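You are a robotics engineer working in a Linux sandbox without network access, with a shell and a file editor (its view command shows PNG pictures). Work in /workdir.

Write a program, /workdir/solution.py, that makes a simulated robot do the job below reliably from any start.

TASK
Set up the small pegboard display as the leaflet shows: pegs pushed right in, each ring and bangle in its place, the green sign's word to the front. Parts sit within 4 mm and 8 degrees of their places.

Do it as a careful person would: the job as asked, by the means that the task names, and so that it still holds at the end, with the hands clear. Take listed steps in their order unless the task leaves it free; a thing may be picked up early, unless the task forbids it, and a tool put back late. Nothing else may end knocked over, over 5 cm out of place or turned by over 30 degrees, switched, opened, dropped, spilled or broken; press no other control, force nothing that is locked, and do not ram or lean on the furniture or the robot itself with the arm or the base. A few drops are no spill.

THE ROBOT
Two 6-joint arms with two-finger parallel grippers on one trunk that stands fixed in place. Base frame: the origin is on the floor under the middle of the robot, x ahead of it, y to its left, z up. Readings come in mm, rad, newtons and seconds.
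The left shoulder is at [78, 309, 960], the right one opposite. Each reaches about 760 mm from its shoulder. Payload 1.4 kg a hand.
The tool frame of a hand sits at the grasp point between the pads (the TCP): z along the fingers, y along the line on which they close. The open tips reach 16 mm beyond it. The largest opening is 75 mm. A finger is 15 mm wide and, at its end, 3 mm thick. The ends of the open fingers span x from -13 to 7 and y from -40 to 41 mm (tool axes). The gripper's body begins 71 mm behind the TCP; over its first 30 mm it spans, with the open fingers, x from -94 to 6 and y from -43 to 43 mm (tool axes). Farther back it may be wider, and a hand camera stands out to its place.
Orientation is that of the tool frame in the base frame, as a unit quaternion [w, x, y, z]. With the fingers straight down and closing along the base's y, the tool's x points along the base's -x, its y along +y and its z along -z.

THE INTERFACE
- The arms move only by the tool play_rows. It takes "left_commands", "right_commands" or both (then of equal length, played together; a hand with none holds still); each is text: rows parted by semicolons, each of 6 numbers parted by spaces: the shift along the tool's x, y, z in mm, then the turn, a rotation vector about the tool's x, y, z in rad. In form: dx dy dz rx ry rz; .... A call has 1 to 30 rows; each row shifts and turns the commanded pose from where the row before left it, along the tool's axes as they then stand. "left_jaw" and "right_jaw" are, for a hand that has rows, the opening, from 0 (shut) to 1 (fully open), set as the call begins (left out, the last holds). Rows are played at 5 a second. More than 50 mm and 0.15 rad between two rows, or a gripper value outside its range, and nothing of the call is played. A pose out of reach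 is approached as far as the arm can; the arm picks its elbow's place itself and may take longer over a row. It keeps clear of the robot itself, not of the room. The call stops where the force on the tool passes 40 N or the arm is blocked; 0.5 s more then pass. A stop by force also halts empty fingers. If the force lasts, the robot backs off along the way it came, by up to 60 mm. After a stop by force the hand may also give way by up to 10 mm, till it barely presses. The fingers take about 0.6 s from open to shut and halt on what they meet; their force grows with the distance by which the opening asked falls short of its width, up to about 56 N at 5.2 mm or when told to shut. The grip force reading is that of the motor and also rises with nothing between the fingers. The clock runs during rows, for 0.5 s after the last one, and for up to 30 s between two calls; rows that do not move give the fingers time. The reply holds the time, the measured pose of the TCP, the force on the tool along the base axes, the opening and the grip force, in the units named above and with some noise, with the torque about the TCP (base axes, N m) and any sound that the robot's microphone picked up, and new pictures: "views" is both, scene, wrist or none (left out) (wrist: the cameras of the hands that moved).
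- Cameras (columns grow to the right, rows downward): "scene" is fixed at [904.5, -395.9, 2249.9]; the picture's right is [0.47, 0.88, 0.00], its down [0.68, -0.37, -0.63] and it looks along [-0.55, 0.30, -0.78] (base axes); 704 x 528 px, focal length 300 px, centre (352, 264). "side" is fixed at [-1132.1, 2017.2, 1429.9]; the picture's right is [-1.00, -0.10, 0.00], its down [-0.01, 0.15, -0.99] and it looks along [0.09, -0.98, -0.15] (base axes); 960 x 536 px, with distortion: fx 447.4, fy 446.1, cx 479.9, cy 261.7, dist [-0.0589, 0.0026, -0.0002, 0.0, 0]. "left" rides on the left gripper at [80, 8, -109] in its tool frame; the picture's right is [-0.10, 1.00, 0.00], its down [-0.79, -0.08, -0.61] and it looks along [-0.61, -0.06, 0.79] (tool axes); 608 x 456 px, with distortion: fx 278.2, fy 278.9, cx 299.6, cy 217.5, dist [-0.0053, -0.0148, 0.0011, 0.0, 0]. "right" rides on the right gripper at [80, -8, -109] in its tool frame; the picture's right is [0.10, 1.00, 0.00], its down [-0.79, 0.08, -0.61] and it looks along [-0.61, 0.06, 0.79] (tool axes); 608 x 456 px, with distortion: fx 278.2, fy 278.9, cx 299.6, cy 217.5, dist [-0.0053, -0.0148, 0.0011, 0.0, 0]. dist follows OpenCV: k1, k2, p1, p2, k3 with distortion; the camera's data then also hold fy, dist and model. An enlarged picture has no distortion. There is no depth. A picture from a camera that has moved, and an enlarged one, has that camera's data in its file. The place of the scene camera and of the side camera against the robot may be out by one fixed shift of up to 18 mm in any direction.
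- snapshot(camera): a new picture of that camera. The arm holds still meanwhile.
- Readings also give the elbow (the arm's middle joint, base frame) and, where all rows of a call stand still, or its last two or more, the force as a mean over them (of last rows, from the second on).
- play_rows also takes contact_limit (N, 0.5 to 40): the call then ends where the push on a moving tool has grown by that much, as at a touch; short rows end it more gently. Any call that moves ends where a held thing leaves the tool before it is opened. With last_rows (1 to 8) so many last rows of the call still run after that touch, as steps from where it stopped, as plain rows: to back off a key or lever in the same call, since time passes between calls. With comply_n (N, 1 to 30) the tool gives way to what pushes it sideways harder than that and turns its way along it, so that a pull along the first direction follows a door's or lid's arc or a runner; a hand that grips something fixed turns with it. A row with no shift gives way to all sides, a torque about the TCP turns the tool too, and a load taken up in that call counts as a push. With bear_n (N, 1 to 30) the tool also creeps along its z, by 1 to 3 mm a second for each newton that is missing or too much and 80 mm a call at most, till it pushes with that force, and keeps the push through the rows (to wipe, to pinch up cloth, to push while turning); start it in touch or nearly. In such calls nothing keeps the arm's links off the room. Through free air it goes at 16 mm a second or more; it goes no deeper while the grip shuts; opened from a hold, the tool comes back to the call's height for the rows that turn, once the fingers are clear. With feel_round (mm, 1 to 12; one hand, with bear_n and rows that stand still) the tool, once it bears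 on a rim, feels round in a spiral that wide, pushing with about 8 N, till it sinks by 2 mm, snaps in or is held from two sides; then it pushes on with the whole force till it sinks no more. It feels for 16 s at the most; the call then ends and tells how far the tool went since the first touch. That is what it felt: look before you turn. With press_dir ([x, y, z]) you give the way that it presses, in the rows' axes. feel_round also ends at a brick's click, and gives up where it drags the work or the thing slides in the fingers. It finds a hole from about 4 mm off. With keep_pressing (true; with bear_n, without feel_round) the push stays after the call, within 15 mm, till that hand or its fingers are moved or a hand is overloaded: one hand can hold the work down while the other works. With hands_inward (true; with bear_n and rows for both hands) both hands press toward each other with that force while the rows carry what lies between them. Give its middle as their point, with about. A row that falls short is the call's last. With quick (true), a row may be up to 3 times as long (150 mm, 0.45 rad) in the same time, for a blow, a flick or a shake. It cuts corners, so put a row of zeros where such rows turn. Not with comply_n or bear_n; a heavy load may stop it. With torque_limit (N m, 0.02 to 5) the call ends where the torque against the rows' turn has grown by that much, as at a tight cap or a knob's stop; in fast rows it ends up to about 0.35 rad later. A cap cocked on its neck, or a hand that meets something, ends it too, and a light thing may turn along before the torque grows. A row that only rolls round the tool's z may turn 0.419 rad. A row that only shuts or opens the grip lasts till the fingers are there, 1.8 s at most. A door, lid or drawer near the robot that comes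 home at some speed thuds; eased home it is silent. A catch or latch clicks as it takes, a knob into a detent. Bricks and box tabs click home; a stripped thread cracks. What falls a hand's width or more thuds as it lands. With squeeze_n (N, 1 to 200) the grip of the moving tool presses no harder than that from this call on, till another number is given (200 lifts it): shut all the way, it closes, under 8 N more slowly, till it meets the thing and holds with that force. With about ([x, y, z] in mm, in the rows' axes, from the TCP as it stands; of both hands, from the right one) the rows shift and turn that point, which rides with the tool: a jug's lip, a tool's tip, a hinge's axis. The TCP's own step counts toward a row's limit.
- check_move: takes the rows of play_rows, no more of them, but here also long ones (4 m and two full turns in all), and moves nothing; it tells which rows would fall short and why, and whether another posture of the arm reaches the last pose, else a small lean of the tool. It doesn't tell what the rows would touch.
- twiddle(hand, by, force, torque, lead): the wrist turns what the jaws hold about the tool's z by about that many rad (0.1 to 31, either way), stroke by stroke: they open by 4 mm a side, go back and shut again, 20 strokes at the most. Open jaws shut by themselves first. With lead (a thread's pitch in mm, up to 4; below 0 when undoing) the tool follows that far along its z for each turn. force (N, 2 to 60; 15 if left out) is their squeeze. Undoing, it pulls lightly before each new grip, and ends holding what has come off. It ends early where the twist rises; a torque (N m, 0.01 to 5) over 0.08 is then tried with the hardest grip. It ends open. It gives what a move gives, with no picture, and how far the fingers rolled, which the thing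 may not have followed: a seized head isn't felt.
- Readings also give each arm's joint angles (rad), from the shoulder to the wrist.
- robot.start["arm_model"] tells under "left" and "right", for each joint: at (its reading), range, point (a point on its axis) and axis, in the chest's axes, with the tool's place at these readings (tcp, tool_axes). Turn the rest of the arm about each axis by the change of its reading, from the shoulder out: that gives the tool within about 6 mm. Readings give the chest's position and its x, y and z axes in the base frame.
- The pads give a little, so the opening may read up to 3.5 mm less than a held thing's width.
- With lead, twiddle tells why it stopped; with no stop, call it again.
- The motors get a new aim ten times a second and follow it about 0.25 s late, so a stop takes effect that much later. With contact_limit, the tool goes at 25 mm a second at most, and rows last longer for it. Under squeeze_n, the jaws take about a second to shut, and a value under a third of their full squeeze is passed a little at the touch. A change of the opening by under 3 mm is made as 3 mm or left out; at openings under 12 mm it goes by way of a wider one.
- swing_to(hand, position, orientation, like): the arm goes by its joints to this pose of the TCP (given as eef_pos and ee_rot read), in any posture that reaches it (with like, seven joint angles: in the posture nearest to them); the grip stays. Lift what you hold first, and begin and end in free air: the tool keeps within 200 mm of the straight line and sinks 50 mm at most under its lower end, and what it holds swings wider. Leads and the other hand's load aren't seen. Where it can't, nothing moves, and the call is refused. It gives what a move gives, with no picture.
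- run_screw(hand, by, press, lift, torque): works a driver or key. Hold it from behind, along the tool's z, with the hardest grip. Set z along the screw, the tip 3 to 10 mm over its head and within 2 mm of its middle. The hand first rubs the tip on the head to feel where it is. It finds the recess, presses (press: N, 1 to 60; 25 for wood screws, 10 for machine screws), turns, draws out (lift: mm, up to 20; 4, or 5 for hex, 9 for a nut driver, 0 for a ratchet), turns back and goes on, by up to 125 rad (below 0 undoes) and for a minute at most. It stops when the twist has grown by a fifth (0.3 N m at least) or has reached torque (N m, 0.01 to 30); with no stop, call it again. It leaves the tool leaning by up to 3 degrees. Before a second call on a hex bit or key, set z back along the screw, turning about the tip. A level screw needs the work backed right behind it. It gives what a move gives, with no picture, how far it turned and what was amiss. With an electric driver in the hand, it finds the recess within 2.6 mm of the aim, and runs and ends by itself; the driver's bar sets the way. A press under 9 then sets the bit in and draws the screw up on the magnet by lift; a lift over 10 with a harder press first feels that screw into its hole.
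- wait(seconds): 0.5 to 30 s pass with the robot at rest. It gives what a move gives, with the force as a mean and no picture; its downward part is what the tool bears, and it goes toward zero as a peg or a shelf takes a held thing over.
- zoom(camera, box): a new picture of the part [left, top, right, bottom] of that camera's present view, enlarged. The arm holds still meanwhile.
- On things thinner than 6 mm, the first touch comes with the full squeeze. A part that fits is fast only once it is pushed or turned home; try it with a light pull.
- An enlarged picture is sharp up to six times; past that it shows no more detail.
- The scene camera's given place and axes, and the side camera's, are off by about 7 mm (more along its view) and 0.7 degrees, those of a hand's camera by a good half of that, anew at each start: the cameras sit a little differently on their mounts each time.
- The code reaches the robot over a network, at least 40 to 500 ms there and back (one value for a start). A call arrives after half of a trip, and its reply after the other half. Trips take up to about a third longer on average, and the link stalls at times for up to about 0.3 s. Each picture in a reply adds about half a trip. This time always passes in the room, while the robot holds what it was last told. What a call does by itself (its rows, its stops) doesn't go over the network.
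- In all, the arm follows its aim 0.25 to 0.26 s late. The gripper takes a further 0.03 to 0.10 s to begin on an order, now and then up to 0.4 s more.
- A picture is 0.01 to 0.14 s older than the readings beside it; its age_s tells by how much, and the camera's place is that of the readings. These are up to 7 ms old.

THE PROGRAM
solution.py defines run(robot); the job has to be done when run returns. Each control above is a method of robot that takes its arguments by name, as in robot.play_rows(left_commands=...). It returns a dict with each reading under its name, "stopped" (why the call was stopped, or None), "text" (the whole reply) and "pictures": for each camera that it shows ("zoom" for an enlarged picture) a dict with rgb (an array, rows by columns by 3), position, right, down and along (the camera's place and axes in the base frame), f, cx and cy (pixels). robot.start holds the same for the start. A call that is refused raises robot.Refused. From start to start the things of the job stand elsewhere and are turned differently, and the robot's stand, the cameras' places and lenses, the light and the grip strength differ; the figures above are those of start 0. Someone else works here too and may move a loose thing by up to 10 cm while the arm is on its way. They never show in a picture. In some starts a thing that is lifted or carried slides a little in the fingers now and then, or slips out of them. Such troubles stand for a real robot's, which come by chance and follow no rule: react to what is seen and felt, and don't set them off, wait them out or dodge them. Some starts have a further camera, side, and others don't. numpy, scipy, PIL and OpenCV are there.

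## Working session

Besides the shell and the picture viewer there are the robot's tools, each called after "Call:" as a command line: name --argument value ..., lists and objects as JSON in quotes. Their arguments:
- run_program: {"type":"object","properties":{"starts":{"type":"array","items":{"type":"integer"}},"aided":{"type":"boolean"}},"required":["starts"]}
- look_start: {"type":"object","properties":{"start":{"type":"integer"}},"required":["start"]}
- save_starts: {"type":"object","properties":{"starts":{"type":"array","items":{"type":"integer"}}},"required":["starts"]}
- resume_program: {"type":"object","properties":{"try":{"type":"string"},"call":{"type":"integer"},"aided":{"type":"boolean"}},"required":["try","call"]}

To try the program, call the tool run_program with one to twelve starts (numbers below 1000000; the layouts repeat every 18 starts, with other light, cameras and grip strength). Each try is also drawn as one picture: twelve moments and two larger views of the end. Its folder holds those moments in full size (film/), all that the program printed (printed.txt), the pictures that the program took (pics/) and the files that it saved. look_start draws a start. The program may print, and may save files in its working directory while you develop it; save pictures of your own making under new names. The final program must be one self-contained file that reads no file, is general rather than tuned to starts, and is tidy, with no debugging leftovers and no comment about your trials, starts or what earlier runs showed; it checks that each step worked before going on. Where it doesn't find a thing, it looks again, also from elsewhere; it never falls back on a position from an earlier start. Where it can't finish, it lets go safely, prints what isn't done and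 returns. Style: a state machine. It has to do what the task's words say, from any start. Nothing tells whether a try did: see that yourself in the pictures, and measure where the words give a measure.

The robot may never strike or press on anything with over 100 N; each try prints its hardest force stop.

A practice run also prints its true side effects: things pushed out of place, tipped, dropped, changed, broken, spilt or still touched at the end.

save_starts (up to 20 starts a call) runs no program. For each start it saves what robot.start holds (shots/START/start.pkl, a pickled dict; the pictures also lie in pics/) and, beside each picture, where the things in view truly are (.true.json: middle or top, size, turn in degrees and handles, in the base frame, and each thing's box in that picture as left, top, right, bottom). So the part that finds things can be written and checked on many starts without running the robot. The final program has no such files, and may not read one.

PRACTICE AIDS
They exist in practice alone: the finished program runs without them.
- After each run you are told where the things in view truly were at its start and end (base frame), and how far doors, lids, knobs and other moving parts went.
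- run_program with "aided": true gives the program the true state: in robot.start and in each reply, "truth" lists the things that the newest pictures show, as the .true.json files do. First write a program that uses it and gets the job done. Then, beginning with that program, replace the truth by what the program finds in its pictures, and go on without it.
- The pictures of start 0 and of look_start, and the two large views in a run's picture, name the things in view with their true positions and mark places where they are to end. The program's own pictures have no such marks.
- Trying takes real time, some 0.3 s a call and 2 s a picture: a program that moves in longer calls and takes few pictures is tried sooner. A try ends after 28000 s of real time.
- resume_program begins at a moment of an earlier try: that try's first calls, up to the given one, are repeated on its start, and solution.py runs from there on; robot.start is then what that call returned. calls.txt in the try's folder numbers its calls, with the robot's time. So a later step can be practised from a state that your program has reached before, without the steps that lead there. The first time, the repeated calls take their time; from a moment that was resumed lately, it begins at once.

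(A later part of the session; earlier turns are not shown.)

```bash
cd /workdir && sed -n 296,472p dev/job.py
```

```text
        for bearer in (bench.board, bench.shelf):
            if host in bench.riders(bearer)[1:]:
                track(bench, bearer, [view])
        # From above, and past the ring in the hand, a cone shows only that it is there, not how it stands.
        topped = thing.kind == "ring" and thing.holder and host is not None
        if host is not None and not (topped and again):
            local = host.local
            if track(bench, host, [view]) is False:
                raise Lost(host)
            host.local = local if topped and host.carrier else host.local
        shows = track(bench, thing, [view])
        if thing.holder and shows is False and (goal.final or thing.failures < 2):
            raise Lost(thing)
        return shows

    # ------------------------------------------------------------ the states

    def survey(self):
        left, right = self.arms
        rounds, views = self.troubles[None], []
        if not rounds:
            left.follow([left.q - [0, 0.3, 0, 0, 0, 0]])
        left.go(parked(left), UNSEEN)
        for arm in (right, left):
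            for q in SURVEY[arm.name]:
                # Each further round looks from somewhat other places.
                others = q + np.random.default_rng(rounds).normal(0, 0.12 * (rounds > 0), (40, 6))
                good = (arm.clearance(others, UNSEEN) > 15) & (arm.room(others) > 0.1) & (arm.apart(others) > 50)
                arm.go(others[good.argmax()] if good.any() else q, UNSEEN)
                views.append(picture(arm))
            arm.go(parked(arm), UNSEEN)
        calibrate(views)
        balance(views)
        things = [Thing(kind, T) for kind, T in inventory(views)]
        missing = Counter({kind: COUNTS.get(kind, 1) for kind in KINDS}) - Counter(t.kind for t in things)
        if missing:
            raise Trouble("not seen: " + ", ".join(missing))
        self.bench = Bench(things, views)
        self.steps = leaflet(self.bench)
        for arm in self.arms:
            arm.postures = easy_postures(arm)
        return State.PREPARE

    def prepare(self):
        """Gets the foot to where the arms reach all of the display, and fetches what the display would shut in."""
        bench, here = self.bench, spot_of(self.bench.foot.pose)
        self.step, self.aside = self.steps[0], None
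        for lead in self.arms[::side_of(bench.foot.pose) if self.slides else 1]:
            if self.corners is None:
                self.corners = foot_plan(bench, lead, 0.6 + 0.2 * self.slides)
        if self.corners is None:
            raise Trouble("there is no place for the foot at which the arms reach all of the display")
        while self.corners and np.all(np.abs(spot_gap(here, self.corners[0])) < np.array([5, 7, 2]) * (1 + self.slides / 10)):
            self.corners.pop(0)
        self.course = [here]
        for corner in self.corners:
            self.course += list(sweep(self.course[-1], corner)[1:])
        blocked = in_the_way(bench, rim_gaps([self.course[2:]]), 8)[1] if len(self.course) > 2 else {}
        F, keep_out = standing(self.course[-1]), [Box(S, FOOT.half + 10) for S in standing(self.course[::-2])]
        for step in sorted(self.steps[1:], key=lambda s: (not blocked.get(s.thing, False), -s.thing.shape.half.max())):
            if blocked.get(step.thing) or (step.picks < 2 and taking(bench, self.arms, F, step.thing) > SHUT_IN):
                if Transfer(bench, self.arms, step.thing, None, ease=0.5).can_take():
                    self.step, self.aside = step, keep_out
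                    return State.PICK
        self.prepared = not self.corners
        return State.CHOOSE if self.prepared else State.SLIDE

    def slide(self):
        bench, foot = self.bench, self.bench.foot
        self.slides += 1
        arm, grip, n = stroke(bench, self.arms, self.course)
        corners, self.corners = self.corners, None
        if arm is None or self.slides > 3 * PATIENCE:
            raise Trouble("no hand can slide the foot")
        if self.approach(arm, foot, grip, lambda: Station(foot.pose, [0 * UP]), 0):
            arm.grip(0)
            if holds(arm, grip):
                drag(arm, foot, grip, self.course[:n])
            unload(arm)
            arm.grip(grip.opening)
            self.exits[arm] = [moved(arm.pose, d) for d in ABOVE]
            self.withdraw(arm)
            if not track(bench, foot, [picture(arm)]):
                raise Lost(foot)
            if np.all(np.abs(spot_gap(spot_of(foot.pose), self.course[n - 1])) < (15, 15, 8)):
                passed = [any(np.allclose(spot_gap(c, spot), 0) for spot in self.course[:n]) for c in corners[:-1]]
                self.corners = corners[sum(passed):]
        return State.PREPARE

    def choose(self):
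        if not self.prepared:
            return State.PREPARE
        self.step, self.aside = next((s for s in self.steps if not s.done), None), None
        if self.step is not None and self.step.placed:
            return State.CHECK
        # Once the bangles hang, the parts under them are out of reach.
        if not self.untidy and (self.step is None or self.step.thing is self.bench.all("bangle")[0]):
            if not self.inspected:
                return State.INSPECT
            self.untidy = [step for step in self.steps if step.done and step.wants_push(self.step is None)]
        if self.untidy:
            return State.TIDY
        if self.step is None:
            return State.FINISH
        thing = self.step.thing
        riders = [t for t in self.bench.riders(thing)[1:] if t.kind != "ring"]
        if riders and thing is self.bench.board:
            return State.FINISH
        if thing.kind == "ring" and not thing.holder and self.early_ring(self.step_of(self.step.host)):
            riders = [self.step.host]
        if riders:
            self.step, self.aside = self.step_of(riders[-1]), []
        return State.CARRY if self.step.thing.holder else State.PICK

    def pick(self):
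        bench, thing, plan = self.bench, self.step.thing, self.transfer(min(self.troubles[self.step] / 2 + self.step.rests / 3, 1))
        self.step.picks += 1
        thing.visited.append(thing.pose[:3, 3])
        best = plan.pick() if self.aside is None else (np.inf, None, None, None)
        if np.isfinite(best[0]) and self.early_ring(self.step):
            self.step = self.early_ring(self.step)
            return State.CHECK if self.step.placed else State.PICK
        if np.isinf(best[0]) or thing.missed:
            best = min(best, plan.by_rest(self.aside).pick(), key=lambda choice: choice[0])
        arm, grip, like = best[1:]
        if arm is None:
            raise Lost(thing, "no hand can take the %s")
        if not self.approach(arm, thing, grip, lambda: source(bench, thing)[0], like):
            return State.PICK
        station = source(bench, thing)[0]
        arm.grip(0, grip.squeeze)
        if not holds(arm, grip):
            arm.grip(grip.opening)
            raise Lost(thing)
        attach(bench, thing, station.poses[like], arm, grip)
        thing.missed.pop()
        self.step.placed = self.step.done = False
        self.exits[arm] = [moved(arm.pose, d) for d in station.way]
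        self.withdraw(arm)
        return State.CARRY

    def carry(self):
        """Measures how the thing sits in the hand and decides how it gets on from there."""
        thing, plan = self.step.thing, self.transfer(min(0.7 + self.troubles[self.step] / 4, 1.2))
        arm = thing.holder
        self.inspect_hand(thing)
        due = self.aside is None and self.prepared and not self.early_ring(self.step)
        # After two failures with this grip, the thing is set down and taken anew if that can be done.
        state = due and (thing.failures < 2 or thing is self.bench.board) and self.way_on(plan)
        if not state and thing is self.bench.board:
            self.prepared, self.corners, self.troubles[self.step] = False, None, self.troubles[self.step] + 1
            self.stand_by(arm)
            return State.PREPARE if self.troubles[self.step] < PATIENCE else State.FINISH
        state = state or self.way_on(plan.by_rest(self.aside)) or (due and self.way_on(plan))
        if not state:
            raise Trouble("the %s cannot be set down" % thing.kind)
        return state

    def way_on(self, plan):
        """The state that takes the held thing on to the goal of a transfer, if there is one."""
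        thing = plan.thing
        costs = plan.placing(thing.holder, [thing.held_by()])[0]
        if np.isfinite(costs.min()):
            like = int(costs.argmin())
            self.goal, self.like = (self.step, like) if plan.final else (Goal(thing, None, plan.goal.poses[like]), 0)
            return State.PLACE
        cost, *self.meeting = plan.handing(thing.holder, thing.held_by())
        return State.HAND_OVER if np.isfinite(cost) else None

    def hand_over(self):
        bench, thing, (posture, grip, like) = self.bench, self.step.thing, self.meeting
        giver, taker = thing.holder, thing.holder.other
        self.travel(giver, posture)
        self.inspect_hand(thing)
        tool = thing.pose @ like @ grip.pose
        taker.grip(grip.opening, rows=2)
        self.travel(taker, tool @ shift(z=-55))
```

```bash
cd /workdir && sed -n 1,400p dev/plan.py
```

```text
from find import *
from collections import Counter
#BEGIN


# ---------------------------------------------------------------- the things on the bench

SEAT = shift(8.25, 0, 106.5)
PEG_HOLES = [(3, 0), (3, 2), (2, 4), (0, 0), (0, 2), (0, 4)]
BANGLE_HOLES = {"orange": (0, 0), "teal": (0, 2), "pink": (0, 4), "purple": (2, 4)}
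LYING = turn("y", 90)
SHELF_PLACE = shift(-35.5, 45, -44)
RECESSES = [shift(0, y, 28.5) for y in (36, -36)]
RING_PLACE = shift(z=10.0)
SIGN_PLACE = shift(z=125.8)


def peg_place(hole):
    return pose(p=HOLES[hole]) @ shift(x=-30.5) @ LYING


def bangle_place(colour):
    return pose(p=HOLES[BANGLE_HOLES[colour]]) @ shift(-35.5, 0, -25) @ LYING


class Thing:
    """A part of the kit. It rides on its carrier, which is an arm or another thing, or lies on the bench."""

    def __init__(self, kind, T):
        self.kind, self.carrier, self.local = kind, None, T
        self.shape, self.colour = KINDS[kind][:2]
        self.family = "bangle" if self.shape is BANGLE else kind
        self.grip, self.seen, self.failures = None, 0, 0
        # The grips that it has been held by, the places that it has lain at, and the tool poses that have missed it.
        self.tried, self.visited, self.missed = Counter(), [], []

    @property
    def pose(self):
        return self.local if self.carrier is None else self.carrier.pose @ self.local

    @property
    def holder(self):
        return self.carrier if isinstance(self.carrier, Arm) else None

    @property
    def toppled(self):
        return self.kind != "peg" and self.carrier is None and self.pose[2, 2] < 0.7

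    @property
    def righting(self):
        """Whether the thing has fallen over, or is held as it was taken up after that."""
        return self.toppled or (self.holder is not None and self.grip in RIGHTING.get(self.family, ()))

    def put(self, T, carrier=None):
        self.carrier, self.local = carrier, T if carrier is None else inv(carrier.pose) @ T

    def held_by(self):
        """The grip as it has been measured."""
        return Grip(inv(self.local), self.grip.opening, self.grip.width, places=self.grip.places)

    def solids(self, T=None):
        T = self.pose if T is None else T
        slices = {"peg": [(0, 7.2, 39), (-35, 9, 4)], "cone": [(-14, 14, 10), (5, 11.6, 9), (19, 6.5, 5)]}
        if self.kind in slices:
            return [Can(T @ shift(z=z), (r, r, h)) for z, r, h in slices[self.kind]]
        return [(Can if isinstance(self.shape, Turned) else Box)(T, self.shape.half)]

    def screens(self):
        """Solids that follow the thing's outline closely."""
        if self.kind == "cone":
            return [Can(self.pose @ shift(z=z), (r, r, 8)) for z, r in ((-16, 13.5), (0, 8.7), (16, 5.5))]
        if self.kind == "peg":
            return self.solids()
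        if isinstance(self.shape, Turned):
            return [Can(self.pose, self.shape.half).bored(self.shape.bore)]
        return [Box(self.pose, self.shape.half - 1)]

    def balls(self, T=None):
        T = self.pose if T is None else T
        return Box(T, self.shape.half).balls(max(self.shape.half.min(), self.shape.half.max() / 7, 9.0))

    def likes(self, step=15):
        """Turns that leave the thing as it is."""
        if isinstance(self.shape, Turned):
            return np.array([turn("z", a) for a in range(0, 360, step)])
        return np.array([FLAT, turn("z", 180)] if self.kind in ("board", "shelf") else [FLAT])


class Clutter:
    """Unknown things beside the mat: a flat-topped mound, steep-sided or sloping, over a mask of the bench."""
    ORIGIN = np.array([100.0, -700.0])
    GRID = ground(100, 1100, -700, 700, 4.0, TABLE)

    def __init__(self, mask, height, slope):
        inside, outside = (cv2.distanceTransform(np.uint8(m), cv2.DIST_L2, 5) * 4 for m in (mask, ~mask))
        self.away, self.top, self.slope = np.minimum(outside, 1e3) - inside, TABLE + height, np.radians(slope)
        self.low, self.high = np.array([0, -2e3, 0]), np.array([2e3, 2e3, self.top])

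    def distance(self, points):
        cell = np.clip(((points[..., :2] - self.ORIGIN) / 4).round().astype(int), 0, np.array(self.away.shape) - 1)
        side = self.away[cell[..., 0], cell[..., 1]] * np.sin(self.slope) + (points[..., 2] - TABLE) * np.cos(self.slope)
        return np.maximum(side, points[..., 2] - self.top)


class Bench:
    """What is known of the work place. The things are listed in the order in which they are mounted."""

    def __init__(self, things, views):
        self.things = things
        self.foot, self.board, self.shelf, self.sign = (self.all(k)[0] for k in ("foot", "board", "shelf", "sign"))
        self.put_in_order()
        self.racked = B = self.board.pose
        self.rack = Box(moved(turn("z", yaw_of(B)), [*apply(B, [0, 0, -100])[:2], TABLE + 20]), (44, 63, 21))
        self.cradle = self.cradle_under([peg.pose for peg in self.all("peg")])
        mat = votes(matted, Clutter.GRID, views, self.screens()) > 0.3
        for solid in self.solids(clutter=False):
            mat |= solid.distance(Clutter.GRID + 8 * UP) < (22 if solid.half.max() > 60 else 12)
        rest = cv2.morphologyEx(np.uint8(~mat), cv2.MORPH_OPEN, np.ones((4, 4), np.uint8))
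        patches = cv2.connectedComponents(cv2.erode(1 - rest, np.ones((3, 3), np.uint8)), connectivity=4)[1]
        bench = patches == patches[tuple(np.int32((self.foot.pose[:2, 3] - Clutter.ORIGIN) / 4))]
        rest = cv2.dilate(np.uint8(bench), np.ones((3, 3), np.uint8)) == 0
        behind = Clutter.GRID[..., 0] > self.foot.pose[0, 3] + 70
        self.clutter = [Clutter(rest, 28, 90), Clutter(rest & behind, 230, 65)]

    def put_in_order(self):
        """The pegs nearest the display go first, before the upper ones hang over them."""
        pegs = sorted(self.all("peg"), key=lambda peg: -peg.pose[:2, 3] @ (1, 0.35))
        cones, rings = (sorted(self.all(kind), key=lambda thing: -thing.pose[1, 3]) for kind in ("cone", "ring"))
        self.things = [self.foot, self.board, *pegs, self.shelf, *cones, *rings, *self.all("bangle"), self.sign]

    @staticmethod
    def cradle_under(pegs):
        axis = unit(np.median([T[:3, 2] for T in pegs], 0) * [1, 1, 0])
        frame = turn("z", np.degrees(np.arctan2(axis[1], axis[0])))
        places = apply(inv(frame), [T[:3, 3] for T in pegs])
        middle = [np.median(places[:, 0]) - 4, (places[:, 1].min() + places[:, 1].max()) / 2, TABLE + 8]
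        return Box(frame @ pose(p=middle), (22, max(np.ptp(places[:, 1]) / 2 + 24, 115), 8))

    def all(self, family):
        return [t for t in self.things if t.family == family]

    def riders(self, thing):
        """The thing with all that rides on it."""
        return [thing] + [r for t in self.things if t.carrier is thing for r in self.riders(t)]

    def solids(self, *without, clutter=True):
        """All obstacles but for some things, their riders and what the hands hold."""
        skip = [r for t in list(without) + [t for t in self.things if t.holder] for r in self.riders(t)]
        found = [s for t in self.things if t not in skip for s in t.solids()]
        return found + [self.rack, self.cradle] + (self.clutter if clutter else [])

    def screens(self, *without, size=60):
        """The robot's platform and the things from some size on, which may hide something from a camera."""
        return TRUNK[:1] + [s for t in self.things if t not in without and t.shape.half.max() > size for s in t.screens()]


# ---------------------------------------------------------------- ways to hold the things

FINGER = np.array([(6, -71), (6, 16), (-7, 16), (-21, -10), (-40, -34), (-63, -52)], float)


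def section(pitch, depth):
    """Of a leaning finger: the height over the TCP and the extent of its cut at a depth above its lowest point."""
    x, _, z = apply(hand(0, pitch), np.insert(FINGER, 1, 0, axis=1)).T
    low = int(np.argmin(z))
    back = np.interp(z[low] + depth, z[low::-1], x[low::-1])
    front = np.interp(z[low] + depth, z[low:], x[low:])
    return z[low] + depth, max(back, x[low] - 16), front


class Grip:
    """A pose of the tool in a thing's frame, the opening to come with, the width to expect, and a cost."""

    def __init__(self, T, opening, width, cost=0.0, picks=True, places=True, squeeze=200):
        self.pose, self.opening, self.width, self.cost = T, opening, width, cost
        self.picks, self.places, self.squeeze = picks, places, squeeze


def pinch(point, heading, pitch, depth):
    """The tool pose whose pads are centred on a point and reach by the depth below it."""
    height, back, front = section(pitch, depth)
    return pose(p=point) @ turn("z", heading) @ shift(-(back + front) / 2, 0, -height) @ hand(0, pitch)


def shoving(heading, pitch, roll):
    """The tool pose, in a cone's frame, with the tips of the shut fingers in front of its base and just over the shelf."""
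    tips = apply(hand(0, pitch, roll), [(x, y, 16) for x in (-7, 6) for y in (-3, 3)])
    return turn("z", heading) @ shift(-19 - tips[:, 0].max(), -tips[:, 1].mean(), -17.8 - tips[:, 2].min()) @ hand(0, pitch, roll)


def slot_depth(pitch):
    """How deep a leaning finger goes into the foot's slot before it comes near the walls."""
    return max(d for d in np.arange(3, 10, 0.25) if np.ptp(section(pitch, d)[1:]) < 15.2)


GRIPS = {
    "foot": [Grip(pinch((8.25, y, 17), h, p, slot_depth(p)), 34, 19.3, 0.6 + abs(p - 30) / 60)
             for y in (-140.3, 140.3) for h in (0, 180) for p in (0, 15, 30, 45, 52)]
    + [Grip(pinch((x, y, 11), h, p, 9), width + 12, width, abs(y) / 200 + abs(p - 30) / 60)
       for x, width in ((-31.8, 61.4), (40.1, 44.8)) for y in (0, -50, 50, -95, 95) for h in (-90, 90) for p in (15, 30, 45)],
    "board": [Grip(shift(0, y * side, 103.5) @ hand(-90 * side, p), 50, 18, (y / 35) ** 2 + abs(p - 45) / 40, side > 0)
              for side in (1, -1)
              for y, p in [(y, p) for y in (0, 12, 24, 36) for p in (30, 40, 48, 55)] + [(24, 62), (36, 62), (46, 69)]],
    "sign": [Grip(pinch((0, y * np.sign(h), 10), h, p, 12), 48, 31.5, abs(y) / 60 + abs(p - 35) / 50)
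             for y in (0, -22, -44) for h in (-90, 90) for p in (0, 20, 35, 45, 52)]
    + [Grip(pinch((0, y, 22 - depth), h, p, depth), 40, 31.5, 4 - depth / 5, places=False)
       for y in (0, -56, 56) for h in (-90, 90) for p in (10, 40) for depth in (2.2, 4.5)],
    "shelf": [Grip(pinch((0, y, 1), -90, p, 6.5), 64, 50, abs(y) / 100 + abs(p - 20) / 60, places=False)
              for y in (0, -45, 45) for p in (-15, 0, 20, 40)]
    + [Grip(pinch((0, y, 4), -90, p, 4), 57, 50, 3.0, places=False) for y in (0, -62, 62) for p in (0, 30)]
    + [Grip(shift(-8, 0, 0) @ hand(h, 90, r) @ shift(z=-8), 34, 17, abs(h) / 50, picks=False)
       for h in (0, -15, 15, -30, 30, -45, 45) for r in (-90, 90)]
    + [Grip(shift(-4, 63, 0) @ hand(h, 90, r) @ shift(z=-10), 34, 17, 1.0, picks=False)
       for h in (-75, -55, -35) for r in (-90, 90)],
    "peg": [Grip(inv(LYING) @ pinch((31.5, 0, 0), h, p, 7), 22, 9.8, abs(p) / 25 + h / 60, places=False)
            for h, p in [(0, p) for p in (-20, -10, 0, 10, 20, 30, 40)] + [(180, 10), (180, 35)]]
    + [Grip(shift(z=-34.5) @ turn("y", a) @ shift(z=-8), 30, 18, abs(a + 22) / 50, picks=False) for a in (-10, -21, -32, -43, -54)],
    "cone": [Grip(pinch((0, 0, -14.5), 0, p, 4.5), 40, 28, abs(abs(p) - 36) / 100) for p in (-41, -39, -36, -30, -20, 15, 30, 44)]
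    + [Grip(pinch((0, 0, z + 3), 0, p, 3), 34, 21 - 0.54 * z, 1.5 + z / 8, places=False, squeeze=20)
       for z, p in ((-6, 44), (-6, 50), (0, 40), (0, 47), (0, 54), (6, 44), (6, 51), (6, 58), (10, 61))],
    "ring": [Grip(pinch((0, 0, 0), 0, p, 3.2), 33, 22.7, (p + 38) / 50) for p in (-38, -36, -33, -30)]
    + [Grip(pinch((0, 0, 0), 0, p, 3.2), 36, 22.7, abs(p - 22) / 40 + max(p - 30, 0) / 10, places=False)
       for p in (-12, 0, 12, 22, 30, 37, 45)],
    "bangle": [Grip(pinch((0, y, 0), 0, p, 5), 22, 6, abs(p - 15) / 50) for y in (-34, 34) for p in (-15, 0, 15, 30, 42)],
}
# The finger tips just in front of a peg's head.
PRESSING = [Grip(shift(z=-14) @ g.pose, g.opening, 0, g.cost) for g in GRIPS["peg"] if g.places]
SHOVING = [Grip(shoving(h, p, r), 0, 0, abs(h) / 30 + abs(p - 50) / 30 + 1.5 * (r == 0))
           for h in (0, -15, 15, -30, 30) for p in (38, 50, 62, 74) for r in (0, -90, 90)]
# For things that have fallen over.
RIGHTING = {
    "sign": [Grip(turn("y", a) @ pinch((0, y, 6), h, p, 10), width + 16, width, abs(p - 20) / 50, places=False)
             for a, width in ((90, 44.6), (180, 31.5), (270, 44.6)) for y in (-50, 50) for h in (-90, 90) for p in (0, 20, 40)],
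    "shelf": [Grip(turn("y", 180) @ g.pose, g.opening, g.width, g.cost, places=False) if g.picks else g for g in GRIPS["shelf"]],
    "cone": [Grip(shift(z=-16) @ hand(0, p) @ shift(z=-10), 40, 27.5, places=False) for p in (-69, -63, -57, 64, 70, 76)],
    "ring": [Grip(hand(0, p) @ shift(z=-12), 36, 22.7, places=False) for p in (-80, -70, 70, 80, 90)],
}
# Round things that are being righted are let go leaning on their rims, by these angles, and then fall upright.
LEANS = {"cone": (-24, -18, 18, 24), "ring": (-48, -38, 38, 48)}
ABOVE = [(0, 0, 24), (0, 0, 58)]
BACK = [(30, 0, 0), (48, 0, 22)]


class Station:
    """Where a thing lies or is to go: its poses, and the shifts by which it leaves them, the nearest first.

    The empty hand leaves by the hovers: each goes back along the fingers, toward the robot, and up.
    A thing that is put in aslant also passes through a tilt. Fine work needs some bend (rad) of the elbow."""

    def __init__(self, poses, way, hovers=ABOVE, costs=0.0, tilt=None, bend=0.0):
        self.poses, self.way, self.hovers, self.bend = np.reshape(poses, (-1, 4, 4)), np.array(way, float), hovers, bend
        self.costs, self.tilts = costs + np.zeros(len(self.poses)), [] if tilt is None else [tilt]
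        self.on_bench = self.poses[0, 2, 3] < TABLE + 50

    def stops(self, tool):
        """All poses through which a tool passes, its pose at the station first."""
        return np.array([tool, *self.backed(tool)] + [T @ tool for T in [pose(p=d) for d in self.way] + self.tilts])

    def backed(self, tool):
        """Tool poses drawn back from the thing."""
        poses = np.array([tool] * len(self.hovers))
        for T, (back, near, up) in zip(poses, self.hovers):
            T[..., :3, 3] += [-near, 0, up] - back * T[..., :3, 2]
        return poses


def lying(thing, T=None):
    """The station from which a thing is picked up."""
    T = thing.pose if T is None else T
    if thing.kind == "peg":
        place = np.maximum(T[:3, 3], [-np.inf, -np.inf, TABLE + 9.5])
        return Station(moved(turn("z", np.degrees(np.arctan2(T[1, 2], T[0, 2]))) @ LYING, place), [20 * UP, 55 * UP])
    if thing.kind == "board":
        return Station(T @ thing.likes(), [42 * UP, 52 * UP], [(0, 0, 34), (0, 10, 50)])
    return Station(T @ thing.likes(), [20 * UP, 60 * UP])


def resting(thing, T):
    """The station at which a thing is set down at T."""
    station = lying(thing, T)
    if not thing.righting or thing.kind not in LEANS:
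        return station
    rims = [(shift(np.sign(a) * thing.shape.r[0], 0, thing.shape.z[0]), a) for a in LEANS[thing.kind]]
    return Station([station.poses @ rim @ turn("y", a) @ inv(rim) for rim, a in rims], station.way)


def side_of(T):
    """1 if the display at T is turned so that the left arm reaches along its top, -1 if the right arm does."""
    return 1 if yaw_of(T) > -14 else -1


def destination(thing, T, board):
    """The station of a thing's place T in a display whose board has the given pose."""
    front, up = -board[:3, 0], board[:3, 2]
    if thing.kind == "board":
        tilt = T @ shift(z=-82) @ turn("x", -3 * side_of(T)) @ turn("y", -10) @ shift(z=117) @ inv(T)
        return Station(T, [38 * up, 50 * up + 25 * front], [(0, 0, 32), (10, 20, 42)], tilt=tilt)
    if thing.kind == "sign":
        tilt = T @ shift(z=-4) @ turn("y", -13) @ shift(z=22) @ inv(T)
        return Station(T, [20 * up, 28 * up + 20 * front], [(0, 0, 20), (10, 6, 30)], tilt=tilt)
    poses, costs = T @ thing.likes(5 if thing.holder or thing.kind == "ring" else 15), 0.0
    if thing.kind == "ring" and T[2, 3] < TABLE + 50:
        return Station(T @ thing.likes(), [26 * UP, 60 * UP], [(0, 0, 34), (0, 0, 60)], bend=0.85)
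    if thing.kind == "ring":
        # The ring comes from the middle of the shelf, where no peg hides the cone from the camera.
        inward = board[:3, 1] * np.sign((SHELF_PLACE - inv(board) @ T)[1, 3])
        return Station(poses, [23.5 * up, 25 * up + 32 * front + 22 * inward], BACK, bend=0.85)
    if thing.family == "bangle":
        # A peg droops in its hole, and so does what hangs on it.
        poses = shift(*T[:3, 3] - UP) @ pose(rot(-0.05 * board[:3, 1])) @ shift(*-T[:3, 3]) @ poses
        poses = np.vstack([poses, poses @ turn("x", 180)])
    if thing.kind == "shelf":
        # A level hand is hard to come by, so the shelf may come down with its front edge a little higher.
        tilts, edge = np.array([0, 3, 6]), pose(board[:3, :3], T[:3, 3] - 25 * front)
        poses, costs = np.vstack([edge @ turn("y", a) @ inv(edge) @ poses for a in tilts]), np.repeat(tilts / 10, 2)
    way = {"peg": [(22, 0), (36, 14)], "shelf": [(0, 14), (14, 45)], "cone": [(0, 9), (32, 11)],
           "bangle": [(0, 9), (52, 10)]}[thing.family]
    return Station(poses, [a * front + b * up for a, b in way], BACK, costs, bend=0.85)


def picking(bench, thing):
    """The grips for taking a thing from the bench; a cone that has its ring on is only taken by its base."""
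    return [g for g in GRIPS[thing.family] if g.picks and (g.places or len(bench.riders(thing)) == 1)]


def source(bench, thing):
    """The station from which a thing is taken, and the grips for that."""
    if thing.toppled:
        return lying(thing), RIGHTING[thing.family]
    if thing.carrier is None:
        return lying(thing), picking(bench, thing)
    # The pads level a shelf that droops.
    T = pose(bench.board.pose[:3, :3], thing.pose[:3, 3] + UP) if thing.kind == "shelf" else thing.pose
    station = destination(thing, T, bench.board.pose)
    return station, [g for g in GRIPS[thing.family] if g.places or station.on_bench]


def stretch(q):
    """Cost of a nearly straight elbow, with which small moves turn out badly."""
    return 5 * np.maximum(1.05 - q[..., 2], 0) + 1.2 * np.maximum(1.35 - q[..., 2], 0)


def rate(arm, grips, station, solids, ease=0.0):
    """Cost of each grip (rows) at each pose of a station (columns); infinite where it cannot be used.

    With an ease of 1 no margins are left."""
    tools = station.poses[None] @ np.array([g.pose for g in grips])[:, None]
    costs = np.full(tools.shape[:2], np.inf)
    index = np.argwhere(arm.room(arm.solve(tools)) > 0.03 * (1 - ease))
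    if not len(index):
        return costs
    tools = tools[tuple(index.T)]
    stops = station.stops(tools)
    q = arm.solve(stops)
    room = arm.room(q).min(0) + 0.035 * ease
    screens = TRUNK[:1] + [solid for solid in solids if type(solid) is Box and solid.half.max() > 115]
    blind = hidden((stops[1] @ arm.mount)[:, :3, 3], station.poses[index[:, 1], :3, 3] + [-15, 0, 8], screens)
    good = (room > 0.02) & (np.abs(q - q[0]).max((0, 2)) < 0.75) & (q[0, :, 2] > station.bend - 0.25 * ease ** 2)
    for opening in {g.opening for g in grips}:
        alike = np.flatnonzero(good & (np.array([g.opening for g in grips])[index[:, 0]] == opening))
        for chosen in (alike[k:k + 120] for k in range(0, len(alike), 120)):
            free = arm.clearance(q[:, chosen], solids, opening, np.zeros((0, 4))) + 2.5 * ease
            tight = 2.5 / np.maximum(free[0] + 1.5, 0.1) + 4 / np.maximum(free[1:].min(0) + 1.5, 0.1)
            cost = 0.08 / room[chosen] + tight + 0.15 * np.abs(q[0, chosen, 5]) + stretch(q[0, chosen]) + blind[chosen]
            costs[tuple(index[chosen].T)] = np.where(free.min(0) > 0.5, cost, np.inf)
    return costs + station.costs + np.array([g.cost for g in grips])[:, None]


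# ---------------------------------------------------------------- from hand to hand

def ball_gap(a, r, b, s):
    """Least distance between two sets of spheres (..., n, 3)."""
    square = (a ** 2).sum(-1)[..., None] + (b ** 2).sum(-1)[..., None, :] - 2 * a @ np.swapaxes(b, -1, -2)
    return (np.sqrt(np.maximum(square, 0)) - r[:, None] - s).min((-1, -2))


def hands_gap(gap, other_gap, other):
    """Least distance between two hands with these openings; other is the second one's pose in the first one's frame."""
    a, b = hand_balls(gap), hand_balls(other_gap)
    return ball_gap(a[:, :3], a[:, 3], apply(other, b[:, :3]), b[:, 3])


def easy_postures(arm):
    """Joint angles with much room that have the tool over the middle of the bench."""
    q = np.random.default_rng(0).uniform(LOW + 0.25, HIGH - 0.25, (600000, 6)) * [0.6, 1, 1, 1, 1, 1]
    p = np.vstack([forward(arm.base, part)[:, :3, 3].copy() for part in np.split(q, 60)])
    q = q[np.all((p > [250, -170, 860]) & (p < [480, 170, 1080]), 1)]
    return q[arm.room(q) > 0.2]


def upright_postures(arm, grip, ys):
    """Joint angles that hold the board upright over the bench."""
    poses = [moved(turn("z", yaw), [x, y, z]) for x in range(320, 600, 40) for y in ys for z in (915, 945)
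             for yaw in range(0, 360, 10)]
    q = arm.solve(np.array(poses) @ grip.pose)
    return q[arm.room(q) > 0.1]


def meeting(giver, first, second, thing, solids):
    """The best way for the other hand to take a thing by the second grip: cost, the giver's posture, the thing's like."""
```

```bash
cd /workdir && sed -n 400,760p dev/plan.py
```

```text
    """The best way for the other hand to take a thing by the second grip: cost, the giver's posture, the thing's like."""
    taker, best = giver.other, (np.inf, None, None)
    mine, theirs = hand_balls(first.opening), hand_balls(second.opening)
    postures = upright_postures(giver, first, range(-160, 161, 40)) if thing.kind == "board" else giver.postures
    tools = forward(giver.base, postures)
    for like in thing.likes()[::2 if thing.kind == "peg" else 1]:
        rel = inv(first.pose) @ like @ second.pose
        moments = [(first.width, second.opening, rel @ shift(z=-d)) for d in (0, 12, 25, 55)]
        moments += [(first.opening, second.width, shift(z=d) @ rel) for d in (0, 12, 25, 55)]
        apart = min(hands_gap(*moment) for moment in moments)
        if apart < 2.5:
            continue
        stops = np.array([tools @ rel, tools @ rel @ shift(z=-55)])
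        q = taker.solve(stops)
        room = np.minimum(taker.room(q).min(0), giver.room(giver.solve(tools @ shift(z=-55))))
        cost = 0.15 / np.maximum(room, 1e-3) + 8 / apart + (tools[:, 2, 3] - 860) / 300 + np.abs(tools[:, 0, 3] - 380) / 300
        order = np.argsort(cost)[:150]
        order = order[(room[order] > 0.1) & (cost[order] < best[0])]
        if not len(order):
            continue
        load = thing.balls(inv(first.pose))
        free = np.minimum(giver.clearance(postures[order], solids, first.opening, load),
                          taker.clearance(q[:, order], solids, second.opening, load[:0]).min(0))
        a, r = arm_balls(giver.base, postures[order], mine)
        b, s = arm_balls(taker.base, q[0, order], theirs)
        free = np.minimum(free, np.minimum(ball_gap(a[:, :10], r[:10], b, s), ball_gap(a, r, b[:, :10], s[:10])) - 15)
        if np.any(free > 22):
            k = order[np.argmax(free > 22)]
            best = (cost[k], postures[k], like)
    return best


# ---------------------------------------------------------------- planning a transfer

class Transfer:
    """Ways to bring a thing to a station: directly, from hand to hand, or by setting it down in between.

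    The solids are those of the moment; later are those that will be there when it goes on from a rest."""

    def __init__(self, bench, arms, thing, goal, later=None, ease=0.0, final=True):
        self.bench, self.arms, self.thing, self.goal, self.ease, self.final = bench, arms, thing, goal, ease, final
        self.solids = bench.solids(thing)
        self.later = self.solids if later is None else later
        self.known = {}

    def placing(self, arm, grips):
        fit = [[g.places or self.goal.on_bench] for g in grips]
        return np.where(fit, rate(arm, grips, self.goal, self.later, self.ease), np.inf)

    def handing(self, arm, grip):
        """The best handover to a grip that places the thing: cost, the giver's posture, the taker's grip, its like."""
        seconds = [g for g in GRIPS[self.thing.family] if (self.thing.righting if g.picks else self.final)]
        if arm not in self.known:
            self.known[arm] = self.placing(arm.other, seconds).min(1) + self.wear(arm.other, seconds) if seconds else []
        costs, best = self.known[arm], (np.inf, None, None, None)
        for k in np.argsort(costs):
            if costs[k] + 1.5 < best[0]:
                cost, posture, like = meeting(arm, grip, seconds[k], self.thing, self.later)
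                if cost + costs[k] < best[0]:
                    best = (cost + costs[k], posture, seconds[k], like)
        return best

    def wear(self, arm, grips):
        """Grips that have been tried on the thing give way to others."""
        return np.array([0.5 * self.thing.tried[arm, grip] for grip in grips])

    def onward(self, arm, grips, spent):
        """Cost of finishing from each grip without setting the thing down; hopeless ones are left out."""
        costs = self.placing(arm, grips).min(1)
        for k in np.argsort(spent):
            if np.isinf(costs[k]) and spent[k] + 3 < np.min(spent + costs):
                costs[k] = self.handing(arm, grips[k])[0] + 1
        return costs

    def going_on(self, poses, solids):
        """For each of some poses on the bench: the cost of taking the thing up there, and that of also mounting it."""
        stations, grips = [lying(self.thing, T) for T in poses], picking(self.bench, self.thing)
        station = Station([s.poses for s in stations], stations[0].way, stations[0].hovers)
        picks = [rate(arm, grips, station, solids).reshape(len(grips), len(poses), -1).min(2) for arm in self.arms]
        whole = [costs + self.onward(arm, grips, costs.min(1))[:, None] for arm, costs in zip(self.arms, picks)]
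        return np.min(picks, (0, 1)), np.min(whole, (0, 1))

    def by_rest(self, keep_out=None):
        """The transfer to a free place on the bench; each place has the cost of going on from there.

        A place from which it cannot go on, or at which it cannot stay, may still bring it nearer to a good one.
        Places at which it has been before give way to others."""
        thing, foot = self.thing, self.bench.foot.pose
        spots = free_spots(thing, self.solids + self.later + (keep_out or []), foot)
        if not spots:
            raise Trouble("there is no free place for the %s" % thing.kind)

        def distances(poses, places):
            return np.linalg.norm(np.array(poses)[:, None, :3, 3] - np.reshape(places, (-1, 3)), axis=2)

        def staleness(poses):
            return 3.0 * np.sum(distances(poses, thing.visited) < 35, 1)

        def detour(poses, costs):
            return 7 + staleness(poses) + np.min(costs + distances(poses, np.array(spots)[:, :3, 3]) / 60, 1)

        picks, costs = self.going_on(spots, self.later)
        costs = np.minimum(costs + staleness(spots), picks + detour(spots, np.minimum(costs + staleness(spots), 25)))
        if keep_out:
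            passing = free_spots(thing, self.solids, foot)
            spots, costs = spots + passing, np.r_[costs, self.going_on(passing, self.solids)[0] + detour(passing, costs)]
        stations = [resting(thing, T) for T in spots]
        rests = Station([s.poses for s in stations], stations[0].way, stations[0].hovers, np.repeat(costs, len(stations[0].poses)))
        return Transfer(self.bench, self.arms, thing, rests, ease=self.ease, final=False)

    def least_cost(self):
        """The cost of mounting the thing from the best of all free places on the bench."""
        spots = free_spots(self.thing, self.later, self.bench.foot.pose)
        return self.going_on(spots, self.later)[1].min() if spots else np.inf

    def can_take(self):
        start, grips = source(self.bench, self.thing)
        return any(np.isfinite(rate(arm, grips, start, self.solids, self.ease).min()) for arm in self.arms)

    def pick(self):
        """The best first grip: cost, arm, grip and the number of the thing's pose."""
        (start, grips), best = source(self.bench, self.thing), (np.inf, None, None, None)
        tools = start.poses[None] @ np.array([g.pose for g in grips])[:, None]
        misses = sum(np.all(np.abs(tools - T)[..., :3, :] < [0.45, 0.45, 0.45, 20], (-1, -2)) for T in self.thing.missed)
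        for arm in self.arms:
            picks = rate(arm, grips, start, self.solids, self.ease) + 4 * misses
            spent = picks.min(1) + self.wear(arm, grips)
            if np.isinf(spent.min()) or any(t.holder is arm for t in self.bench.things):
                continue
            costs = spent + self.onward(arm, grips, spent)
            k = int(np.argmin(costs))
            if costs[k] < best[0]:
                best = (costs[k], arm, grips[k], int(picks[k].argmin()))
        return best


def free_spots(thing, solids, foot):
    """Poses on the free mat, spread over the part of the bench that the arms reach."""
    way, height = (LYING, 9.0) if thing.kind == "peg" else (FLAT, KINDS[thing.kind][2][0][1])
    yaws = {"sign": (90, 65, 115, 0, 180), "shelf": (90, 45, 135, 0), "peg": (0,)}.get(thing.kind, (0,))
    grid = ground(230, 720, -460, 480, 14.0, TABLE + height).reshape(-1, 3)
    spots = []
    for yaw in yaws:
        balls = thing.balls(turn("z", yaw) @ way)
        free = least_distance(grid[:, None] + balls[:, :3], balls[:, 3], solids)
        ahead = Box(foot @ shift(x=-160), (110, 130, 100)).distance(grid) < 0
        cost = np.where(free > 9, 40 / np.maximum(free, 1) + ahead + np.linalg.norm(grid - thing.pose[:3, 3], axis=1) / 500, np.inf)
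        spacing = min(41, np.sqrt(1.3 * np.isfinite(cost).sum() * len(yaws)) + 1)
        for _ in range(100 // len(yaws)):
            k = int(np.argmin(cost))
            if np.isinf(cost[k]):
                break
            spots.append(moved(turn("z", yaw) @ way, grid[k]))
            cost[np.linalg.norm(grid - grid[k], axis=1) < spacing] = np.inf
    return sorted(spots, key=lambda T: T[1, 3])


# ---------------------------------------------------------------- where the foot has to stand

RIM = np.array([(x, y, 0) for x in np.linspace(-62.5, 62.5, 9) for y in np.linspace(-150, 150, 21)
                if abs(x) > 62 or abs(y) > 149])
# The cost of moving a thing aside, and the cost of taking it up from which on it counts as shut in.
BOTHER, SHUT_IN = {"sign": 2.5, "shelf": 2.0, "peg": 5.0}, 3.5


def spot_of(T):
    return np.array([T[0, 3], T[1, 3], yaw_of(T)])


def standing(spots):
    """Poses of the foot at spots (x, y, yaw in degrees)."""
    x, y, a = np.moveaxis(np.asarray(spots, float), -1, 0)
    c, s, o = np.cos(np.radians(a)), np.sin(np.radians(a)), 0 * a
    return np.stack([c, -s, o, x, s, c, o, y, o, o, o + 1, o + TABLE + 17, o, o, o, o + 1], -1).reshape(a.shape + (4, 4))


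def spot_gap(a, b):
    return np.r_[b[:2] - a[:2], (b[2] - a[2] + 180) % 360 - 180]


def sweep(a, b):
    """Spots on the straight way from a to b, both included."""
    way = spot_gap(a, b)
    return a + np.linspace(0, way, int(max(np.linalg.norm(way[:2]) / 8, abs(way[2]) / 3)) + 2)


def drifted(F):
    """Where the foot may get to while the board is worked into its slot."""
    return F @ shift(-11, 8 * side_of(F)) @ turn("z", 1.5 * side_of(F))


def display(bench, F):
    """The things in the leaflet's order, each with its place when the foot stands at F."""
    B = F @ SEAT
    return ([(bench.board, B)] + [(peg, B @ peg_place(hole)) for peg, hole in zip(bench.all("peg"), PEG_HOLES)]
            + [(bench.shelf, B @ SHELF_PLACE)]
            + [(cone, B @ SHELF_PLACE @ T) for cone, T in zip(bench.all("cone"), RECESSES)]
            + [(ring, B @ SHELF_PLACE @ T @ RING_PLACE) for ring, T in zip(bench.all("ring"), RECESSES)]
            + [(t, B @ bangle_place(t.kind)) for t in bench.all("bangle")] + [(bench.sign, B @ SIGN_PLACE)])


def board_grips(bench, arm):
    """The grips by which an arm has the board, or can lift it from its rack, or else can take it over."""
    if bench.board.holder is arm:
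        return [bench.board.held_by()]
    costs = rate(arm, GRIPS["board"], lying(bench.board), []).min(1)
    lifting = [g for g, cost in zip(GRIPS["board"], costs) if g.picks and np.isfinite(cost)]
    return lifting if lifting and not bench.board.holder else [g for g in GRIPS["board"] if not g.picks]


def later(bench, feet, thing, gone=()):
    """The solids that will be there when a thing's turn comes, for some poses that the foot may then have."""
    earlier = bench.things[:bench.things.index(thing)]
    mounted = [(t, T) for F in feet for t, T in [(bench.foot, F)] + display(bench, F) if t in earlier]
    return [s for t, T in mounted for s in t.solids(T)] + bench.solids(thing, *earlier, *gone)


def taking(bench, arms, F, thing, gone=()):
    """Cost of taking a thing up when its turn comes, if the board is put into the foot at F."""
    solids = later(bench, [F, drifted(F)], thing, gone)
    return min(rate(arm, source(bench, thing)[1], lying(thing), solids).min() for arm in arms)


def awkwardness(bench, arms, F, gone=()):
    """Cost of building the display with the foot at F: for the parts that are hard to mount and those it shuts in."""
    total, loose = 0.0, bench.things[2:]
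    hard = [bench.board, bench.shelf, *bench.all("cone"), *bench.all("ring"), bench.all("bangle")[-1], bench.sign]
    for thing in hard[::-1]:
        grips, users, feet = [g for g in GRIPS[thing.family] if g.places], arms, [F, drifted(F)]
        if thing is bench.board:
            users, feet = [arm for arm in arms if arm.sign == side_of(F)], [F]
            grips = board_grips(bench, users[0])
        costs = []
        for S in feet:
            station, solids = destination(thing, dict(display(bench, S))[thing], S @ SEAT), later(bench, [S], thing, loose)
            costs.append(min(rate(arm, grips, station, solids).min() for arm in users))
        cost = min(max(costs), 8 if thing.kind == "ring" else np.inf)
        total += cost * {"board": 1.0, "sign": 1.0, "ring": 0.25}.get(thing.kind, 0.6)
        if np.isinf(total):
            return total
    for thing in loose:
        if thing not in gone and Box(F, FOOT.half).distance(thing.pose[:3, 3]) < 130:
            total += BOTHER.get(thing.kind, 1.2) * np.clip((taking(bench, arms, F, thing, gone) - 1.5) / (SHUT_IN - 1.5), 0, 1)
    return total


def reach_costs(bench, lead, spots):
    """For many spots of the foot: how near sign, board, cone and shelf are to the limits of the arms' reach."""
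    total, F = np.zeros(len(spots)), standing(spots[0])
    for thing, T, grips, users in (
            (bench.sign, SIGN_PLACE, GRIPS["sign"], [lead]), (bench.board, FLAT, board_grips(bench, lead), [lead]),
            (bench.all("cone")[0], SHELF_PLACE @ RECESSES[lead.sign > 0], GRIPS["cone"][:2], [lead]),
            (bench.shelf, SHELF_PLACE, GRIPS["shelf"], [lead, lead.other])):
        station, left = destination(thing, F @ SEAT @ T, F @ SEAT), np.isfinite(total)
        grips = [g for g in grips if g.places]
        tools = station.poses[None] @ np.array([g.pose for g in grips])[:, None]
        stops = (standing(spots[left]) @ inv(F))[:, None, None, None] @ station.stops(tools)[[0, 1, -2, -1]]
        costs = []
        for arm in users:
            q = arm.solve(stops)
            room = slack(q - arm.offset).min(1) - 0.04
            cost = 0.12 / np.abs(room) + stretch(q[:, 0]) + station.costs + np.array([[g.cost] for g in grips])
            costs.append(np.where(room > 0, cost, np.inf).min((1, 2), initial=np.inf))
        total[left] += np.min(costs, 0)
    return total


def in_the_way(bench, gaps, margin, gone=()):
    """Cost of clearing each of many ways of the foot, and which ways each thing blocks.

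    gaps tells the distances of the ways from a list of solids."""
    fixed = gaps([bench.rack, bench.cradle] + bench.clutter[:1] + bench.board.solids())
    cost = np.where(fixed > margin - 4, 6 / np.maximum(fixed, 1), np.inf)
    blockers = {}
    for thing in bench.things[2:]:
        if thing not in gone:
            gap = gaps(thing.solids())
            blockers[thing] = gap < margin
            cost += np.where(gap < margin, BOTHER.get(thing.kind, 1.2), 0.3 * (gap < 20))
    return cost, blockers


def rim_gaps(ways):
    """Gives the least distances from some solids that the foot has on each of some ways of spots."""
    T = standing(ways)
    points = (RIM @ np.swapaxes(T[..., :3, :3], -1, -2) + T[..., None, :3, 3] - 11 * UP).reshape(len(ways), -1, 3)
    return lambda solids: least_distance(points, np.zeros(points.shape[1]), solids)


def slide_gaps(start, goals):
    return rim_gaps(start + (goals - start)[:, None] * np.linspace(0.15, 1, 7)[:, None])


def turning_place(bench, here):
    """The best spot for turning the foot round, and the things that are in the way of that."""
    spots = np.array([(x, y, here[2]) for x in np.arange(500, 680, 6.0) for y in here[1] + np.arange(-150, 151, 10.0)])
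    middles, slides = standing(spots)[:, None, :3, 3] - 11 * UP, slide_gaps(here, spots)

    def gaps(solids):
        return np.minimum(slides(solids), np.min([s.distance(middles)[:, 0] for s in solids], 0) - np.hypot(62.5, 150))

    cost, blockers = in_the_way(bench, gaps, 12)
    cost += np.linalg.norm(spots[:, :2] - here[:2], axis=1) / 150 + np.abs(spots[:, 0] - 560) / 60
    k = int(np.argmin(cost))
    if np.isinf(cost[k]):
        raise Trouble("there is no room to turn the foot round")
    return spots[k], [t for t in blockers if blockers[t][k]]


def foot_plan(bench, lead, reluctance):
    """The spots through which to slide the foot so that an arm can take the lead in building the display.

    There are none if sliding gains less than the reluctance; where no place will do, the result is None."""
    arms, start = [lead, lead.other], spot_of(bench.foot.pose)
    corners, gone = [], []
    if abs(start[2]) > 75:
        centre, gone = turning_place(bench, start)
        start = np.r_[centre[:2], 24.0 * lead.sign]
        corners = [centre, start]
    goals = np.array([(x, y, a * lead.sign) for x in np.arange(476, 680, 8.0) for y in start[1] + np.arange(-135, 136, 15.0)
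                      for a in np.arange(-4, 45, 4.0) if side_of(turn("z", a * lead.sign)) == lead.sign])
    reach = np.concatenate([reach_costs(bench, lead, part) for part in np.array_split(goals, 20)])
    if np.isinf(reach).all():
        return None
    goals, reach = goals[np.isfinite(reach)], reach[np.isfinite(reach)]
    cost, blockers = in_the_way(bench, slide_gaps(start, goals), 10, gone)
    cost += np.linalg.norm((goals - start) / [150, 150, 60], axis=1)
    best, promise = (np.inf if corners else awkwardness(bench, arms, bench.foot.pose) - reluctance, []), cost + reach
    for _ in range(45):
        if np.isinf(promise.min(initial=np.inf)):
            break
        k = int(np.argmin(promise))
        moved_off = gone + [t for t in blockers if blockers[t][k]]
        total = cost[k] + awkwardness(bench, arms, standing(goals[k]), moved_off)
        best = min(best, (total, corners + [goals[k]]), key=lambda b: b[0])
        # The next trials go elsewhere, the more so the worse this one is.
        nearness = np.exp(-np.sum(((goals - goals[k]) / [14, 28, 6]) ** 2, 1))
        promise += nearness * (0.3 + (min(total - best[0], 3) if np.isfinite(total) else 3))
        promise[k] = np.inf
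    return best[1] if np.isfinite(best[0]) else None


def stroke(bench, arms, way):
    """The arm and grip that slide the foot farthest along a way of spots, and how many of the spots that takes."""
    solids, grips, feet = bench.solids(bench.foot), GRIPS["foot"], standing(way)
    best = (np.inf, None, None, 0)
    for arm in [a for a in arms if not any(t.holder is a for t in bench.things)]:
        starts = rate(arm, grips, Station(feet[0], [0 * UP]), solids)[:, 0]
        for grip, cost in zip(grips, starts):
            if np.isinf(cost):
                continue
            tools = feet @ grip.pose
            q = arm.solve(np.array([tools, shift(z=26) @ tools, shift(z=58) @ tools]))
            room = arm.room(q).min(0)
            good = (room > 0.04) & (arm.clearance(q, solids, grip.opening).min(0) > 4)
            good[1:] &= np.abs(np.diff(q[0], axis=0)).max(1) < 0.25
            n = int(np.argmin(np.r_[good, False]))
            if n > 1:
                cost += 0.08 / room[:n].min() + (2 + 5 * (1 - n / len(way))) * (n < len(way))
                best = min(best, (cost, arm, grip, n), key=lambda b: b[0])
    return best[1:]
```

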